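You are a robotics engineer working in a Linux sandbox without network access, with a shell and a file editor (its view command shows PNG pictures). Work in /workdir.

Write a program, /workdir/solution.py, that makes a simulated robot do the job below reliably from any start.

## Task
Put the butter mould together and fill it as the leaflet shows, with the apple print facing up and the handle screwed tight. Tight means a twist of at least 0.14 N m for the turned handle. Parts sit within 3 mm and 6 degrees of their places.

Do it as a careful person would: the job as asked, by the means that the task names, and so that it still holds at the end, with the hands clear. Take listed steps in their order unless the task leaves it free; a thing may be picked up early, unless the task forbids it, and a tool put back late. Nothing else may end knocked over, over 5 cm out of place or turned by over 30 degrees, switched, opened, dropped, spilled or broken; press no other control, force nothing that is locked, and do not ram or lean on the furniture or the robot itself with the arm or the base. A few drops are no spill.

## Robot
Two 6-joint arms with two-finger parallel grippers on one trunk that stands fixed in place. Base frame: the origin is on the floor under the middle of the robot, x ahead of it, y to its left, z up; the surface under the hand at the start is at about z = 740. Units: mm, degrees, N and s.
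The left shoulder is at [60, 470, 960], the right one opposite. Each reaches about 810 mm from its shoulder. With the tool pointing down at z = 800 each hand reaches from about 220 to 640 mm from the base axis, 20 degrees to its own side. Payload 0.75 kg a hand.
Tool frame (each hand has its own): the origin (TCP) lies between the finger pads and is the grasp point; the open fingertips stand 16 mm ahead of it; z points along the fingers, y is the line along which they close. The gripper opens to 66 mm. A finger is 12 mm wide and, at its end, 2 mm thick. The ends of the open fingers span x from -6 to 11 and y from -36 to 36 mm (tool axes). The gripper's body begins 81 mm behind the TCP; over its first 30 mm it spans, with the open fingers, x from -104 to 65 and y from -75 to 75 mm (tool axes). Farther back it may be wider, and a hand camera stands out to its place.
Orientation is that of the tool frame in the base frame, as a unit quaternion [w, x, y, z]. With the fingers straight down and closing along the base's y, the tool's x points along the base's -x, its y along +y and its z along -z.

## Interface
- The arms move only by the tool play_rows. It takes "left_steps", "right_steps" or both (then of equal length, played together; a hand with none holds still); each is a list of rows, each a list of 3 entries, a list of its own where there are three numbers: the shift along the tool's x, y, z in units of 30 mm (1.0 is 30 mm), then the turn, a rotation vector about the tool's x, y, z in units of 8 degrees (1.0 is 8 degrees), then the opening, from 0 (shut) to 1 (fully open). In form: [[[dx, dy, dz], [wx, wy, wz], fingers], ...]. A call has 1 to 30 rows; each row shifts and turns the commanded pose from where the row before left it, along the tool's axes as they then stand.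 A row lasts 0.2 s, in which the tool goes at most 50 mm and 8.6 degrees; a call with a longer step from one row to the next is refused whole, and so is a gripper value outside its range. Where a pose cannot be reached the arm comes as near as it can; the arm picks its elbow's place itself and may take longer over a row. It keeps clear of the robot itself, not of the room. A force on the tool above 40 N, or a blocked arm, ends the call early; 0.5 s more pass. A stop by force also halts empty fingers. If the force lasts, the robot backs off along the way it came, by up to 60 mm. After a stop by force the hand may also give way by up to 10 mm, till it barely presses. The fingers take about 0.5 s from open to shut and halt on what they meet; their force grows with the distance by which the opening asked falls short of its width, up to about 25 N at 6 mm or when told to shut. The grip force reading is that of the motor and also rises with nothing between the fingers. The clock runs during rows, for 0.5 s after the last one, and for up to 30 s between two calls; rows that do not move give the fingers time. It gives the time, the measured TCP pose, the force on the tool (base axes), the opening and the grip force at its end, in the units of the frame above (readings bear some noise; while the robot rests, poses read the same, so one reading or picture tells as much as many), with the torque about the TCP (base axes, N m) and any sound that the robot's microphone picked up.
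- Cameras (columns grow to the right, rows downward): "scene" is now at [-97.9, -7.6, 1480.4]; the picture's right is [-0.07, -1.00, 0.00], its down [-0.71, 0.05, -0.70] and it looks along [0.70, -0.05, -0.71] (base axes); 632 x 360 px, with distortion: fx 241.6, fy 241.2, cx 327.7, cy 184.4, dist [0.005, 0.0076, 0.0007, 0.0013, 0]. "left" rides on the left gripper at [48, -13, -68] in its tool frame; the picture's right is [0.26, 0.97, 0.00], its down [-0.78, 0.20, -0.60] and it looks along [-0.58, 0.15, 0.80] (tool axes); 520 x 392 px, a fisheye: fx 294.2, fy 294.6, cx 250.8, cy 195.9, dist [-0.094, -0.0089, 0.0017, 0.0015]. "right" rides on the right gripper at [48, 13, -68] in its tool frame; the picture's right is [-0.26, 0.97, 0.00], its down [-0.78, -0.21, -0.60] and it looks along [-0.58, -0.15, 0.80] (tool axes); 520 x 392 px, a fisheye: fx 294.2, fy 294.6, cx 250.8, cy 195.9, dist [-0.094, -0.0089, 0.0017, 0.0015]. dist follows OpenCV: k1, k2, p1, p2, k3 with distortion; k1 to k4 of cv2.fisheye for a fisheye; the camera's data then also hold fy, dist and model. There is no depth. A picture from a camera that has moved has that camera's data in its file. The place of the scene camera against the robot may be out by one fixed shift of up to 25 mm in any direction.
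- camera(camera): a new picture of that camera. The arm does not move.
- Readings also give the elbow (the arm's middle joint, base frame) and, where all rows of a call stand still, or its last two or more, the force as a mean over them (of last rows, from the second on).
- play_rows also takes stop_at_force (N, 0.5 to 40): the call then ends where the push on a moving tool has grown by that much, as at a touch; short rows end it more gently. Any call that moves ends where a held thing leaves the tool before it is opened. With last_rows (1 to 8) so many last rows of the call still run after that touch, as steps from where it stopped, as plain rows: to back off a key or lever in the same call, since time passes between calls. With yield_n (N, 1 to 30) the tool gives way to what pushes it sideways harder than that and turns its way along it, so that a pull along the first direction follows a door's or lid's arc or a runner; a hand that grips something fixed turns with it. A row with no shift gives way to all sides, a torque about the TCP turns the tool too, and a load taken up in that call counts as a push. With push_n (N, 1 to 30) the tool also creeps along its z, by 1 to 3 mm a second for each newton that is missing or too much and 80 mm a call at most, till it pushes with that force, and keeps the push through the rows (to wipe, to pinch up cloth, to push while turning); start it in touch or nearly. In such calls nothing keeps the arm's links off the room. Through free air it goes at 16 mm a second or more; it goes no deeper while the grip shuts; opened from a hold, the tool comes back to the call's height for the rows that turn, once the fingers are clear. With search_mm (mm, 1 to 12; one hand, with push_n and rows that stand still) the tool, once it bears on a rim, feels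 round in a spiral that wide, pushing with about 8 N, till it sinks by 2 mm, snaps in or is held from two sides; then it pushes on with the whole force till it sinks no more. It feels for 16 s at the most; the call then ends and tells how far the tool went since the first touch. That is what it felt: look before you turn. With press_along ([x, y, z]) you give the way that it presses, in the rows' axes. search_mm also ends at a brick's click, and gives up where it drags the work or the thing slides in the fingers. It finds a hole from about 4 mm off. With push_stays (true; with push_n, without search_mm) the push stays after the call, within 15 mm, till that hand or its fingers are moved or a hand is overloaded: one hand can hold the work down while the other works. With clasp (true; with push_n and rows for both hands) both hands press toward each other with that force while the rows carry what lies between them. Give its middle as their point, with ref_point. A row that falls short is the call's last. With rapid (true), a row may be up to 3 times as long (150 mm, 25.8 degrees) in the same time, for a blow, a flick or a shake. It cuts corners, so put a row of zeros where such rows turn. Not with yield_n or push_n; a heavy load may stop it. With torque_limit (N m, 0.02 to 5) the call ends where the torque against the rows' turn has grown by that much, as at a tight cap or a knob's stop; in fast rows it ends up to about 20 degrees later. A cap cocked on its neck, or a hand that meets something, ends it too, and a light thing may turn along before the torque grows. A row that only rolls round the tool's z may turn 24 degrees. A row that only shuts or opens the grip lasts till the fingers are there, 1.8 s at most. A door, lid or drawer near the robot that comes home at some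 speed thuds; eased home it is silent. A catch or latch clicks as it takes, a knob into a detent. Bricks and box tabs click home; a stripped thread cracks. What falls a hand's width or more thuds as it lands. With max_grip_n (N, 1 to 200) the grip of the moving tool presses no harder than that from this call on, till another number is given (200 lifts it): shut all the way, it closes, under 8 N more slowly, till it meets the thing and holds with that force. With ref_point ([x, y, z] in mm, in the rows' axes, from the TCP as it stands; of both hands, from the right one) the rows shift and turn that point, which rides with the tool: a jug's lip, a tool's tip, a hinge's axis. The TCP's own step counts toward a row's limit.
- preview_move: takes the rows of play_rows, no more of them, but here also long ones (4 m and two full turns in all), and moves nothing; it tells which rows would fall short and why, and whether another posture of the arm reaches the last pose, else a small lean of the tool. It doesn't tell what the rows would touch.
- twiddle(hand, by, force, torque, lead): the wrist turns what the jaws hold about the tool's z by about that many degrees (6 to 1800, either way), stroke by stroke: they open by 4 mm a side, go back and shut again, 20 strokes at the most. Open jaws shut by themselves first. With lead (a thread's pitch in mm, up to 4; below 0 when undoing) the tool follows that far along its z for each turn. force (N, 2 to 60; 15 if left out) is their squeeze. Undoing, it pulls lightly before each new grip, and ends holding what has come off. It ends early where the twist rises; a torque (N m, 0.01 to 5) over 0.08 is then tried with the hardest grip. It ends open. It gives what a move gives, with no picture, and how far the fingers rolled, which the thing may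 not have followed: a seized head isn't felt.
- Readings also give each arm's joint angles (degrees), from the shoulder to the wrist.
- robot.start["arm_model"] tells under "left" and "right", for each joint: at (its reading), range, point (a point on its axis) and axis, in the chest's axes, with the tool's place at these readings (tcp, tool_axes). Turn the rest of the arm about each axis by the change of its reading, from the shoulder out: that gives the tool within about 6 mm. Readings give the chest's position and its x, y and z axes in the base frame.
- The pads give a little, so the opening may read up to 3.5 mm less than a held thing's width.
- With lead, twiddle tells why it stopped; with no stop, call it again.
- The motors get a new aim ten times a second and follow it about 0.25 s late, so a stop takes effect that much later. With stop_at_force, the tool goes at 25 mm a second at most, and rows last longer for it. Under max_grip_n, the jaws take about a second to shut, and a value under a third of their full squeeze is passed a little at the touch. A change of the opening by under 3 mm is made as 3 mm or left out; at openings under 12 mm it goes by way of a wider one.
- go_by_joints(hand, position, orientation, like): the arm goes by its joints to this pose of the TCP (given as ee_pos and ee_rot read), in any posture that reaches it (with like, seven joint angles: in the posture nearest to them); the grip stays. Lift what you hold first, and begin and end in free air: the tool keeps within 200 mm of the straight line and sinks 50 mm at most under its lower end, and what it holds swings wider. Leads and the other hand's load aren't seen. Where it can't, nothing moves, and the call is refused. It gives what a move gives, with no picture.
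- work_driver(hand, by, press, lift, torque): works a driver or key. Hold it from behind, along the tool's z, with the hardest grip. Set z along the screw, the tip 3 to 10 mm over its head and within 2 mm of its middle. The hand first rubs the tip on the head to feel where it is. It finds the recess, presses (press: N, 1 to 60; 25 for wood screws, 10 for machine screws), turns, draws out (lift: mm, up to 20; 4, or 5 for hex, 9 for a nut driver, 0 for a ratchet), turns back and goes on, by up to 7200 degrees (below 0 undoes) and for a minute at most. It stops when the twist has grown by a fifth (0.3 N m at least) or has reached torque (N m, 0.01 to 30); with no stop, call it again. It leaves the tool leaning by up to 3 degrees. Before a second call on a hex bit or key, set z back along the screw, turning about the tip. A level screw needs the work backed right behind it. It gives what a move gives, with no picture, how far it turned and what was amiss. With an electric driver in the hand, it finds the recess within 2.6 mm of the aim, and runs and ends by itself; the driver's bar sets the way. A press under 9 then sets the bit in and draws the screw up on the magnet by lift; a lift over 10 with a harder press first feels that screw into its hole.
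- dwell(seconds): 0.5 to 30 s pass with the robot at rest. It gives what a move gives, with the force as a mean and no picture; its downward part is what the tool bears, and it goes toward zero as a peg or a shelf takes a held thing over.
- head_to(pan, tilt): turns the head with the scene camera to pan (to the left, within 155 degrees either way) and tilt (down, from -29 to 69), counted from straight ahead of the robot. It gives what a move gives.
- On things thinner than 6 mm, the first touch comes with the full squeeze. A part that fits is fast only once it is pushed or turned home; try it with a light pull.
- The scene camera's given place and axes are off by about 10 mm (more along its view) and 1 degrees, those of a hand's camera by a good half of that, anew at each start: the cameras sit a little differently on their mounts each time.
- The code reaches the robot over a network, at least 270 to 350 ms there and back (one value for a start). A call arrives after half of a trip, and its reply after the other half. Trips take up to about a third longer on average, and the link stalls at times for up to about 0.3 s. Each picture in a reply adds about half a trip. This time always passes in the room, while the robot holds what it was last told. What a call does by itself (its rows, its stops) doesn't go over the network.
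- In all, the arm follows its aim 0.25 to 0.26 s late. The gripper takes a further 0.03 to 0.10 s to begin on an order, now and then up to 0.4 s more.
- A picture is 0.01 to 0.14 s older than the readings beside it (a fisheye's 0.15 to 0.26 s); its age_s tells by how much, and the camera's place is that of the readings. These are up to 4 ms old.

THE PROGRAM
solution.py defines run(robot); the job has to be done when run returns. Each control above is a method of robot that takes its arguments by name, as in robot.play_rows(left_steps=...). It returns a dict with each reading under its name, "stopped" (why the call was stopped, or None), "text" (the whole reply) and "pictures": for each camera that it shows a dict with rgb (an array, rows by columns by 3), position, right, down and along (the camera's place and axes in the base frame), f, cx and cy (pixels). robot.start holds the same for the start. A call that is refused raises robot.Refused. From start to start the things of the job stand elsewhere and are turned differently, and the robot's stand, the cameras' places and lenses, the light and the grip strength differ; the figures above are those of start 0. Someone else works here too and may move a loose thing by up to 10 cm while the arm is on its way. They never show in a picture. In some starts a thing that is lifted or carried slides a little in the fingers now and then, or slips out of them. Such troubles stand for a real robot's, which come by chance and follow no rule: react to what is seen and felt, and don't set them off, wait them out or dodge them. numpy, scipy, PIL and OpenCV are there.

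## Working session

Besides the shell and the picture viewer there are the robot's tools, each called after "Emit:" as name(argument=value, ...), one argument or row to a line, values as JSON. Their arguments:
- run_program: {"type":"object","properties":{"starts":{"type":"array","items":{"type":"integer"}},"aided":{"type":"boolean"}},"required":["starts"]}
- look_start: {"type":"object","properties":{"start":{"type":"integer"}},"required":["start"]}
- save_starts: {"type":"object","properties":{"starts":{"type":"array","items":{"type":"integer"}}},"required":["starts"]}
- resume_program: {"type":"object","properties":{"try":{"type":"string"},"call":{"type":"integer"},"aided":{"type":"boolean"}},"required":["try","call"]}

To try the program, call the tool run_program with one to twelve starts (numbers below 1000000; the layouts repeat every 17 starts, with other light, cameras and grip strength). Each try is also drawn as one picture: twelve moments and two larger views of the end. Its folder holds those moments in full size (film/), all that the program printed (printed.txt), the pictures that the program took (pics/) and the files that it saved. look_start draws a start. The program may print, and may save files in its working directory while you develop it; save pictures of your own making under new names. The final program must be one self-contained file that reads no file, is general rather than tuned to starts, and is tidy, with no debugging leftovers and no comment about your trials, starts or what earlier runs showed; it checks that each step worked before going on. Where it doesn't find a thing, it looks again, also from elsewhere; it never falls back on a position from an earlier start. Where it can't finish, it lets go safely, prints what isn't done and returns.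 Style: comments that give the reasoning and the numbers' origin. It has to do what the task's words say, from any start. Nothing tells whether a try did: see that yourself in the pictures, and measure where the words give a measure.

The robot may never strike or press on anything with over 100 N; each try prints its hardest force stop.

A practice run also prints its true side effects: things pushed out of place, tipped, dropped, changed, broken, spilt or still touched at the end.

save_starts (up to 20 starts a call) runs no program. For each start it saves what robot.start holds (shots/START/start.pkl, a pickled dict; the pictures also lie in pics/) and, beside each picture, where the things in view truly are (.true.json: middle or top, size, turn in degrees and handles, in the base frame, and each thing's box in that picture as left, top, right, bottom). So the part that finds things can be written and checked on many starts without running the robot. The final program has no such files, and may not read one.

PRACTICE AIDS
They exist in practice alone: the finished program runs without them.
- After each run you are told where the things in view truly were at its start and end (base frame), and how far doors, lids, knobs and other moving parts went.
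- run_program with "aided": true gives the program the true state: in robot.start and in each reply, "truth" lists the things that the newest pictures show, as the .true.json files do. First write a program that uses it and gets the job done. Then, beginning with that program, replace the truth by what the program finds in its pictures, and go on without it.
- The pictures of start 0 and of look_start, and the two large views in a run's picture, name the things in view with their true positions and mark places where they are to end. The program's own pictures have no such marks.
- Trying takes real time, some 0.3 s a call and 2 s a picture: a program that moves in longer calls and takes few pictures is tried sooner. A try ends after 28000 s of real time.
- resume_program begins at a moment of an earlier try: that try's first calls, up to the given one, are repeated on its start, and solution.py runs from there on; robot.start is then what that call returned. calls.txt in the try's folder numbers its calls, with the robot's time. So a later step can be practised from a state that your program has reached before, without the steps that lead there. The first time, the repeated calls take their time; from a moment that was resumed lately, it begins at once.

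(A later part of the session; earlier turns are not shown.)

Emit:
run_program(
  starts=[167,169,170,171,172,173,174,175,176,177,181],
  aided=false,
)

```text
start 167: the program ran to its end; ended at 1564 s after 473 calls; force stops 0; side effects: none; picture: runs/052_start167/film.png
truly, at the start (base frame, mm): mould base middle [517.0, 34.0, 756.0], turned 164.0 degrees; apple print board middle [457.0, 332.0, 746.0], turned -63.0 degrees; grooved side middle [585.0, 245.0, 786.0], turned -70.0 degrees; end board middle [632.0, -192.0, 781.0], turned -32.0 degrees; mould clamp middle [582.0, -338.0, 759.0], turned 70.0 degrees; grooved side middle [637.0, 264.0, 786.0], turned 110.0 degrees; end board middle [676.0, -220.0, 781.0], turned -32.0 degrees; mould clamp middle [303.0, -179.0, 759.0], turned -168.0 degrees; butter block middle [470.0, -190.0, 769.0], turned -164.0 degrees; pressing board middle [289.0, 317.0, 755.0], turned -140.0 degrees; turned handle middle [419.0, -416.0, 757.0], turned -166.0 degrees; butter slate middle [466.0, -151.0, 743.0], turned -107.0 degrees; long rack middle [611.0, 255.0, 750.0], turned -70.0 degrees; short rack middle [654.0, -206.0, 750.0], turned -122.0 degrees
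truly, at the end (base frame, mm): mould base middle [319.0, -14.0, 756.0], turned 165.0 degrees; grooved side middle [310.0, -49.0, 792.0], turned -16.0 degrees; end board middle [265.0, 1.0, 797.0], turned -16.0 degrees; mould clamp middle [391.0, -35.0, 824.0], turned 164.0 degrees; grooved side middle [329.0, 20.0, 792.0], turned 164.0 degrees; end board middle [375.0, -30.0, 797.0], turned -16.0 degrees; mould clamp middle [248.0, 5.0, 824.0], turned -16.0 degrees; pressing board middle [319.0, -15.0, 835.0], turned -18.0 degrees; turned handle middle [319.0, -15.0, 857.0], turned 167.0 degrees
[163] AGAIN side [2.2 -1.8 4.1 0.1 -3.0 -0.2]
The mould is put together and filled, and its handle is tight.

start 169: the program ran to its end; ended at 2177 s after 659 calls; force stops 0; side effects: none; picture: runs/052_start169/film.png
truly, at the start (base frame, mm): mould base middle [360.0, 108.0, 756.0], turned -65.0 degrees; apple print board middle [593.0, 12.0, 746.0], turned 72.0 degrees; grooved side middle [594.0, 250.0, 786.0], turned -86.0 degrees; end board middle [563.0, -192.0, 781.0], turned 3.0 degrees; mould clamp middle [664.0, -153.0, 759.0], turned 176.0 degrees; grooved side middle [650.0, 254.0, 786.0], turned 94.0 degrees; end board middle [614.0, -189.0, 781.0], turned 3.0 degrees; mould clamp middle [638.0, -308.0, 759.0], turned -122.0 degrees; butter block middle [376.0, -377.0, 762.0], turned -62.0 degrees; pressing board middle [491.0, 482.0, 755.0], turned -158.0 degrees; turned handle middle [485.0, -333.0, 757.0], turned 123.0 degrees; butter slate middle [445.0, -170.0, 743.0], turned -90.0 degrees; short rack middle [589.0, -190.0, 750.0], turned -87.0 degrees; long rack middle [622.0, 252.0, 750.0], turned -86.0 degrees
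truly, at the end (base frame, mm): mould base middle [282.0, -53.0, 756.0], turned -91.0 degrees; apple print board middle [282.0, -53.0, 770.0], turned 90.0 degrees; grooved side middle [247.0, -52.0, 792.0], turned -91.0 degrees; end board middle [284.0, 4.0, 797.0], turned 89.0 degrees; mould clamp middle [284.0, 21.0, 824.0], turned -91.0 degrees; grooved side middle [319.0, -54.0, 792.0], turned 89.0 degrees; end board middle [282.0, -110.0, 797.0], turned -92.0 degrees; mould clamp middle [281.0, -127.0, 824.0], turned -91.0 degrees; pressing board middle [283.0, -53.0, 835.0], turned 87.0 degrees; turned handle middle [283.0, -53.0, 857.0], turned -85.0 degrees
[129] AGAIN print [2.8 -7.8 9.5 -0.1 -0.1 0.2]
[143] AGAIN print [4.9 -3.1 6.0 -0.1 -7.2 0.5]
[157] AGAIN print [4.5 -4.3 6.3 -0.2 -7.4 -2.3]
[170] AGAIN print [1.5 -1.8 6.6 -1.1 -6.8 -1.7]
[172] TROUBLE the print does not go in
[256] AGAIN side [0.2 -0.9 6.6 -0.2 2.1 0.3]
[272] AGAIN side [-1.8 -0.5 7.4 -0.9 2.2 0.4]
[319] AGAIN side [-0.5 0.5 5.6 -0.0 -1.9 -0.3]
[336] AGAIN side [0.1 0.3 6.5 0.2 -1.7 -0.1]
The mould is put together and filled, and its handle is tight.

start 170: the program ran to its end; ended at 1792 s after 532 calls; force stops 0; side effects: none; picture: runs/052_start170/film.png
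truly, at the start (base frame, mm): mould base middle [554.0, -38.0, 756.0], turned 99.0 degrees; apple print board middle [392.0, 120.0, 746.0], turned 152.0 degrees; grooved side middle [603.0, 261.0, 786.0], turned -103.0 degrees; end board middle [534.0, -257.0, 781.0], turned -22.0 degrees; mould clamp middle [594.0, -395.0, 759.0], turned -104.0 degrees; grooved side middle [658.0, 248.0, 786.0], turned 77.0 degrees; end board middle [583.0, -277.0, 781.0], turned -22.0 degrees; mould clamp middle [573.0, -486.0, 759.0], turned 89.0 degrees; butter block middle [359.0, -119.0, 762.0], turned 77.0 degrees; pressing board middle [485.0, 362.0, 755.0], turned -132.0 degrees; turned handle middle [660.0, -269.0, 757.0], turned -129.0 degrees; butter slate middle [445.0, -270.0, 743.0], turned -90.0 degrees; short rack middle [559.0, -267.0, 750.0], turned -112.0 degrees; long rack middle [631.0, 254.0, 750.0], turned -103.0 degrees
truly, at the end (base frame, mm): mould base middle [332.0, -14.0, 756.0], turned 135.0 degrees; apple print board middle [332.0, -14.0, 770.0], turned 136.0 degrees; grooved side middle [306.0, -39.0, 792.0], turned -45.0 degrees; end board middle [372.0, -54.0, 797.0], turned -46.0 degrees; mould clamp middle [384.0, -66.0, 824.0], turned -45.0 degrees; grooved side middle [357.0, 11.0, 792.0], turned 135.0 degrees; end board middle [291.0, 26.0, 797.0], turned -46.0 degrees; mould clamp middle [279.0, 38.0, 824.0], turned 135.0 degrees; pressing board middle [332.0, -15.0, 835.0], turned -47.0 degrees; turned handle middle [332.0, -15.0, 857.0], turned 127.0 degrees
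[209] AGAIN side [1.9 -0.0 4.6 0.3 -2.9 0.1]
[336] TROUBLE the clamp is not seen in its seat
The mould is put together and filled, and its handle is tight.

start 171: the program ran to its end; ended at 1678 s after 518 calls; force stops 0; side effects: none; picture: runs/052_start171/film.png
truly, at the start (base frame, mm): mould base middle [437.0, 31.0, 756.0], turned 19.0 degrees; apple print board middle [381.0, 293.0, 746.0], turned 98.0 degrees; grooved side middle [500.0, 330.0, 786.0], turned -105.0 degrees; end board middle [594.0, -162.0, 781.0], turned 22.0 degrees; mould clamp middle [596.0, 86.0, 759.0], turned 178.0 degrees; grooved side middle [554.0, 315.0, 786.0], turned 75.0 degrees; end board middle [642.0, -142.0, 781.0], turned 22.0 degrees; mould clamp middle [246.0, -109.0, 759.0], turned 134.0 degrees; butter block middle [740.0, -382.0, 762.0], turned -139.0 degrees; pressing board middle [394.0, 482.0, 755.0], turned -42.0 degrees; turned handle middle [364.0, -219.0, 757.0], turned -16.0 degrees; butter slate middle [445.0, -170.0, 743.0], turned -90.0 degrees
truly, at the end (base frame, mm): mould base middle [336.0, 15.0, 756.0], turned -14.0 degrees; grooved side middle [328.0, -19.0, 792.0], turned -15.0 degrees; end board middle [282.0, 30.0, 797.0], turned -14.0 degrees; mould clamp middle [409.0, -2.0, 824.0], turned 165.0 degrees; grooved side middle [346.0, 51.0, 792.0], turned 166.0 degrees; end board middle [392.0, 2.0, 797.0], turned -15.0 degrees; mould clamp middle [265.0, 35.0, 824.0], turned 165.0 degrees; pressing board middle [337.0, 16.0, 835.0], turned -16.0 degrees; turned handle middle [337.0, 16.0, 857.0], turned 162.0 degrees
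[258] AGAIN end [3.1 7.6 65.7 3.6 -0.2 -0.1]
The mould is put together and filled, and its handle is tight.

start 172: the program ran to its end; ended at 1823 s after 552 calls; force stops 0; side effects: none; picture: runs/052_start172/film.png
truly, at the start (base frame, mm): mould base middle [552.0, 33.0, 756.0], turned -169.0 degrees; apple print board middle [331.0, 20.0, 746.0], turned 58.0 degrees; grooved side middle [541.0, 339.0, 786.0], turned -66.0 degrees; end board middle [548.0, -178.0, 781.0], turned 3.0 degrees; mould clamp middle [662.0, -230.0, 759.0], turned 15.0 degrees; grooved side middle [592.0, 363.0, 786.0], turned 114.0 degrees; end board middle [600.0, -175.0, 781.0], turned 3.0 degrees; mould clamp middle [639.0, -389.0, 759.0], turned 39.0 degrees; butter block middle [362.0, -192.0, 766.0], turned 37.0 degrees; pressing board middle [402.0, 300.0, 755.0], turned 23.0 degrees; turned handle middle [537.0, -388.0, 757.0], turned -117.0 degrees; butter slate middle [446.0, -161.0, 743.0], turned -75.0 degrees; short rack middle [574.0, -177.0, 750.0], turned -87.0 degrees; long rack middle [567.0, 351.0, 750.0], turned -66.0 degrees
truly, at the end (base frame, mm): mould base middle [321.0, -6.0, 756.0], turned -58.0 degrees; apple print board middle [321.0, -7.0, 770.0], turned -58.0 degrees; grooved side middle [352.0, 12.0, 792.0], turned 121.0 degrees; end board middle [351.0, -56.0, 797.0], turned 121.0 degrees; mould clamp middle [283.0, 56.0, 824.0], turned -59.0 degrees; grooved side middle [290.0, -25.0, 792.0], turned -59.0 degrees; end board middle [292.0, 42.0, 797.0], turned -59.0 degrees; mould clamp middle [360.0, -70.0, 824.0], turned 121.0 degrees; pressing board middle [321.0, -6.0, 835.0], turned -61.0 degrees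; turned handle middle [321.0, -6.0, 857.0], turned -55.0 degrees
[123] TROUBLE the print is not where it was
[131] LOST print
[180] AGAIN side [1.9 -0.0 4.5 0.3 -3.1 -0.5]
The mould is put together and filled, and its handle is tight.

start 173: the program ran to its end; ended at 1700 s after 522 calls; force stops 0; side effects: none; picture: runs/052_start173/film.png
truly, at the start (base frame, mm): mould base middle [370.0, 253.0, 756.0], turned 21.0 degrees; apple print board middle [551.0, 85.0, 746.0], turned 37.0 degrees; grooved side middle [554.0, 326.0, 786.0], turned -89.0 degrees; end board middle [535.0, -19.0, 781.0], turned -11.0 degrees; mould clamp middle [526.0, -262.0, 759.0], turned 173.0 degrees; grooved side middle [610.0, 327.0, 786.0], turned 91.0 degrees; end board middle [586.0, -29.0, 781.0], turned -11.0 degrees; mould clamp middle [605.0, -275.0, 759.0], turned -13.0 degrees; butter block middle [455.0, -332.0, 762.0], turned 89.0 degrees; pressing board middle [483.0, 482.0, 755.0], turned 104.0 degrees; turned handle middle [608.0, -121.0, 757.0], turned 170.0 degrees; short rack middle [560.0, -24.0, 750.0], turned -101.0 degrees; long rack middle [582.0, 327.0, 750.0], turned -89.0 degrees; butter slate middle [445.0, -170.0, 743.0], turned -90.0 degrees
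truly, at the end (base frame, mm): mould base middle [329.0, -17.0, 756.0], turned 136.0 degrees; apple print board middle [329.0, -18.0, 770.0], turned 136.0 degrees; grooved side middle [304.0, -43.0, 792.0], turned -45.0 degrees; end board middle [370.0, -58.0, 797.0], turned -45.0 degrees; mould clamp middle [381.0, -70.0, 824.0], turned 135.0 degrees; grooved side middle [354.0, 8.0, 792.0], turned 135.0 degrees; end board middle [288.0, 22.0, 797.0], turned -45.0 degrees; mould clamp middle [276.0, 34.0, 824.0], turned -45.0 degrees; pressing board middle [328.0, -17.0, 835.0], turned -46.0 degrees; turned handle middle [328.0, -17.0, 857.0], turned -36.0 degrees
[218] STRAIGHTEN left
The mould is put together and filled, and its handle is tight.

start 174: the program ran to its end; ended at 1736 s after 523 calls; force stops 0; side effects: none; picture: runs/052_start174/film.png
truly, at the start (base frame, mm): mould base middle [374.0, 115.0, 756.0], turned 38.0 degrees; apple print board middle [436.0, 331.0, 746.0], turned 19.0 degrees; grooved side middle [559.0, 313.0, 786.0], turned -107.0 degrees; end board middle [569.0, -162.0, 781.0], turned -9.0 degrees; mould clamp middle [604.0, -282.0, 759.0], turned -179.0 degrees; grooved side middle [613.0, 297.0, 786.0], turned 73.0 degrees; end board middle [620.0, -170.0, 781.0], turned -9.0 degrees; mould clamp middle [570.0, 24.0, 759.0], turned 131.0 degrees; butter block middle [249.0, -219.0, 762.0], turned 20.0 degrees; pressing board middle [439.0, 455.0, 755.0], turned 47.0 degrees; turned handle middle [734.0, -342.0, 757.0], turned 97.0 degrees; butter slate middle [445.0, -170.0, 743.0], turned -90.0 degrees; short rack middle [595.0, -166.0, 750.0], turned -99.0 degrees; long rack middle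 [586.0, 305.0, 750.0], turned -107.0 degrees
truly, at the end (base frame, mm): mould base middle [328.0, -12.0, 756.0], turned -179.0 degrees; grooved side middle [328.0, -47.0, 792.0], turned 0.0 degrees; end board middle [272.0, -12.0, 797.0], turned -180.0 degrees; mould clamp middle [254.0, -11.0, 824.0], turned -180.0 degrees; grooved side middle [328.0, 25.0, 792.0], turned -180.0 degrees; end board middle [385.0, -10.0, 797.0], turned 0.0 degrees; mould clamp middle [402.0, -11.0, 824.0], turned -180.0 degrees; pressing board middle [328.0, -11.0, 835.0], turned 178.0 degrees; turned handle middle [328.0, -11.0, 857.0], turned -162.0 degrees
[163] TROUBLE the side is not seen in its seat
[324] AGAIN clamp [2.1 1.0 6.5 -0.3 -0.8 1.2]
The mould is put together and filled, and its handle is tight.

start 175: the program ran to its end; ended at 1894 s after 584 calls; force stops 0; side effects: none; picture: runs/052_start175/film.png
truly, at the start (base frame, mm): mould base middle [434.0, 87.0, 756.0], turned 129.0 degrees; apple print board middle [656.0, 431.0, 746.0], turned 88.0 degrees; grooved side middle [533.0, 359.0, 786.0], turned -95.0 degrees; end board middle [541.0, -102.0, 781.0], turned -7.0 degrees; mould clamp middle [725.0, -333.0, 759.0], turned -173.0 degrees; grooved side middle [589.0, 354.0, 786.0], turned 85.0 degrees; end board middle [592.0, -108.0, 781.0], turned -7.0 degrees; mould clamp middle [586.0, -230.0, 759.0], turned 153.0 degrees; butter block middle [440.0, -175.0, 769.0], turned -142.0 degrees; pressing board middle [305.0, 395.0, 755.0], turned -15.0 degrees; turned handle middle [457.0, -315.0, 757.0], turned 68.0 degrees; butter slate middle [452.0, -131.0, 743.0], turned -79.0 degrees; short rack middle [566.0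, -105.0, 750.0], turned -97.0 degrees
truly, at the end (base frame, mm): mould base middle [308.0, 11.0, 756.0], turned 120.0 degrees; grooved side middle [339.0, 29.0, 792.0], turned 120.0 degrees; end board middle [336.0, -38.0, 797.0], turned -60.0 degrees; mould clamp middle [272.0, 76.0, 824.0], turned 120.0 degrees; grooved side middle [277.0, -6.0, 792.0], turned -60.0 degrees; end board middle [280.0, 61.0, 797.0], turned -60.0 degrees; mould clamp middle [345.0, -53.0, 824.0], turned 120.0 degrees; pressing board middle [308.0, 12.0, 835.0], turned -62.0 degrees; turned handle middle [308.0, 12.0, 857.0], turned -53.0 degrees
[110] AGAIN print [0.3 0.5 4.5 -0.1 4.1 -0.5]
[204] AGAIN end [0.5 -3.6 67.2 -0.8 -0.3 -0.2]
[214] AGAIN end [0.5 -2.7 67.3 -0.6 -0.2 -0.5]
[233] STRAIGHTEN left
[274] AGAIN end [-1.2 3.0 67.3 0.9 0.3 0.0]
[317] TROUBLE the clamp is not square between the fingers
[325] LOST clamp
The mould is put together and filled, and its handle is tight.

start 176: the program ran to its end; ended at 1633 s after 506 calls; force stops 0; side effects: none; picture: runs/052_start176/film.png
truly, at the start (base frame, mm): mould base middle [460.0, -33.0, 756.0], turned 32.0 degrees; apple print board middle [253.0, 92.0, 746.0], turned 127.0 degrees; grooved side middle [593.0, 198.0, 786.0], turned -95.0 degrees; end board middle [549.0, -265.0, 781.0], turned 7.0 degrees; mould clamp middle [657.0, -200.0, 759.0], turned -178.0 degrees; grooved side middle [648.0, 193.0, 786.0], turned 85.0 degrees; end board middle [600.0, -259.0, 781.0], turned 7.0 degrees; mould clamp middle [284.0, -337.0, 759.0], turned 25.0 degrees; butter block middle [363.0, -214.0, 767.0], turned 160.0 degrees; pressing board middle [297.0, 314.0, 755.0], turned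 173.0 degrees; turned handle middle [606.0, -398.0, 757.0], turned 176.0 degrees; butter slate middle [437.0, -258.0, 743.0], turned -81.0 degrees; short rack middle [574.0, -262.0, 750.0], turned -83.0 degrees; long rack middle [620.0, 196.0, 750.0], turned -95.0 degrees
truly, at the end (base frame, mm): mould base middle [393.0, -23.0, 756.0], turned 135.0 degrees; apple print board middle [393.0, -23.0, 770.0], turned 135.0 degrees; grooved side middle [368.0, -48.0, 792.0], turned -46.0 degrees; end board middle [354.0, 18.0, 797.0], turned 135.0 degrees; mould clamp middle [342.0, 30.0, 824.0], turned 134.0 degrees; grooved side middle [419.0, 2.0, 792.0], turned 134.0 degrees; end board middle [434.0, -64.0, 797.0], turned -45.0 degrees; mould clamp middle [446.0, -76.0, 824.0], turned 134.0 degrees; butter block middle [394.0, -23.0, 798.0], turned -45.0 degrees; pressing board middle [394.0, -23.0, 835.0], turned -48.0 degrees; turned handle middle [394.0, -23.0, 857.0], turned 171.0 degrees
[318] TROUBLE the butter is not where it was
[326] LOST butter
The mould is put together and filled, and its handle is tight.

start 177: the program ran to its end; ended at 1754 s after 522 calls; force stops 0; side effects: none; picture: runs/052_start177/film.png
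truly, at the start (base frame, mm): mould base middle [457.0, 144.0, 756.0], turned -99.0 degrees; apple print board middle [321.0, 310.0, 746.0], turned -86.0 degrees; grooved side middle [573.0, 309.0, 786.0], turned -90.0 degrees; end board middle [563.0, -101.0, 781.0], turned 7.0 degrees; mould clamp middle [603.0, 51.0, 759.0], turned -168.0 degrees; grooved side middle [629.0, 309.0, 786.0], turned 90.0 degrees; end board middle [614.0, -95.0, 781.0], turned 7.0 degrees; mould clamp middle [711.0, -225.0, 759.0], turned -119.0 degrees; butter block middle [434.0, -209.0, 762.0], turned -80.0 degrees; pressing board middle [728.0, 398.0, 755.0], turned 18.0 degrees; turned handle middle [450.0, -316.0, 757.0], turned 92.0 degrees; butter slate middle [445.0, -70.0, 743.0], turned -90.0 degrees; short rack middle [588.0, -98.0, 750.0], turned -83.0 degrees
truly, at the end (base frame, mm): mould base middle [297.0, -38.0, 756.0], turned -106.0 degrees; grooved side middle [263.0, -28.0, 792.0], turned -107.0 degrees; end board middle [314.0, 17.0, 797.0], turned -106.0 degrees; mould clamp middle [276.0, -108.0, 824.0], turned -107.0 degrees; grooved side middle [332.0, -48.0, 792.0], turned 73.0 degrees; end board middle [282.0, -92.0, 797.0], turned -106.0 degrees; mould clamp middle [318.0, 34.0, 824.0], turned -107.0 degrees; pressing board middle [297.0, -38.0, 835.0], turned -109.0 degrees; turned handle middle [297.0, -38.0, 857.0], turned -108.0 degrees
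[163] AGAIN side [0.8 0.9 5.0 -0.3 -2.3 0.2]
The mould is put together and filled, and its handle is tight.

start 181: the program ran to its end; ended at 1530 s after 457 calls; force stops 0; side effects: none; picture: runs/052_start181/film.png
truly, at the start (base frame, mm): mould base middle [449.0, 53.0, 756.0], turned -178.0 degrees; apple print board middle [451.0, 317.0, 746.0], turned 7.0 degrees; grooved side middle [564.0, 354.0, 786.0], turned -105.0 degrees; end board middle [567.0, -200.0, 781.0], turned 3.0 degrees; mould clamp middle [663.0, -327.0, 759.0], turned 95.0 degrees; grooved side middle [618.0, 340.0, 786.0], turned 75.0 degrees; end board middle [619.0, -197.0, 781.0], turned 3.0 degrees; mould clamp middle [566.0, -398.0, 759.0], turned -49.0 degrees; butter block middle [318.0, -191.0, 762.0], turned -145.0 degrees; pressing board middle [461.0, 495.0, 755.0], turned 108.0 degrees; turned handle middle [449.0, -62.0, 757.0], turned 72.0 degrees; butter slate middle [445.0, -170.0, 743.0], turned -90.0 degrees; short rack middle [593.0, -198.0, 750.0], turned -87.0 degrees; long rack middle [591.0, 347.0, 750.0], turned -105.0 degrees
truly, at the end (base frame, mm): mould base middle [304.0, -3.0, 756.0], turned 105.0 degrees; apple print board middle [304.0, -4.0, 770.0], turned -76.0 degrees; grooved side middle [338.0, 6.0, 792.0], turned 104.0 degrees; end board middle [318.0, -58.0, 797.0], turned -76.0 degrees; mould clamp middle [322.0, -74.0, 824.0], turned -76.0 degrees; grooved side middle [269.0, -12.0, 792.0], turned -76.0 degrees; end board middle [290.0, 53.0, 797.0], turned -76.0 degrees; mould clamp middle [285.0, 69.0, 824.0], turned -76.0 degrees; pressing board middle [303.0, -2.0, 835.0], turned -77.0 degrees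; turned handle middle [303.0, -2.0, 857.0], turned -73.0 degrees
[156] AGAIN side [-1.3 -1.5 4.1 -0.3 2.4 0.0]
The mould is put together and filled, and its handle is tight.
```

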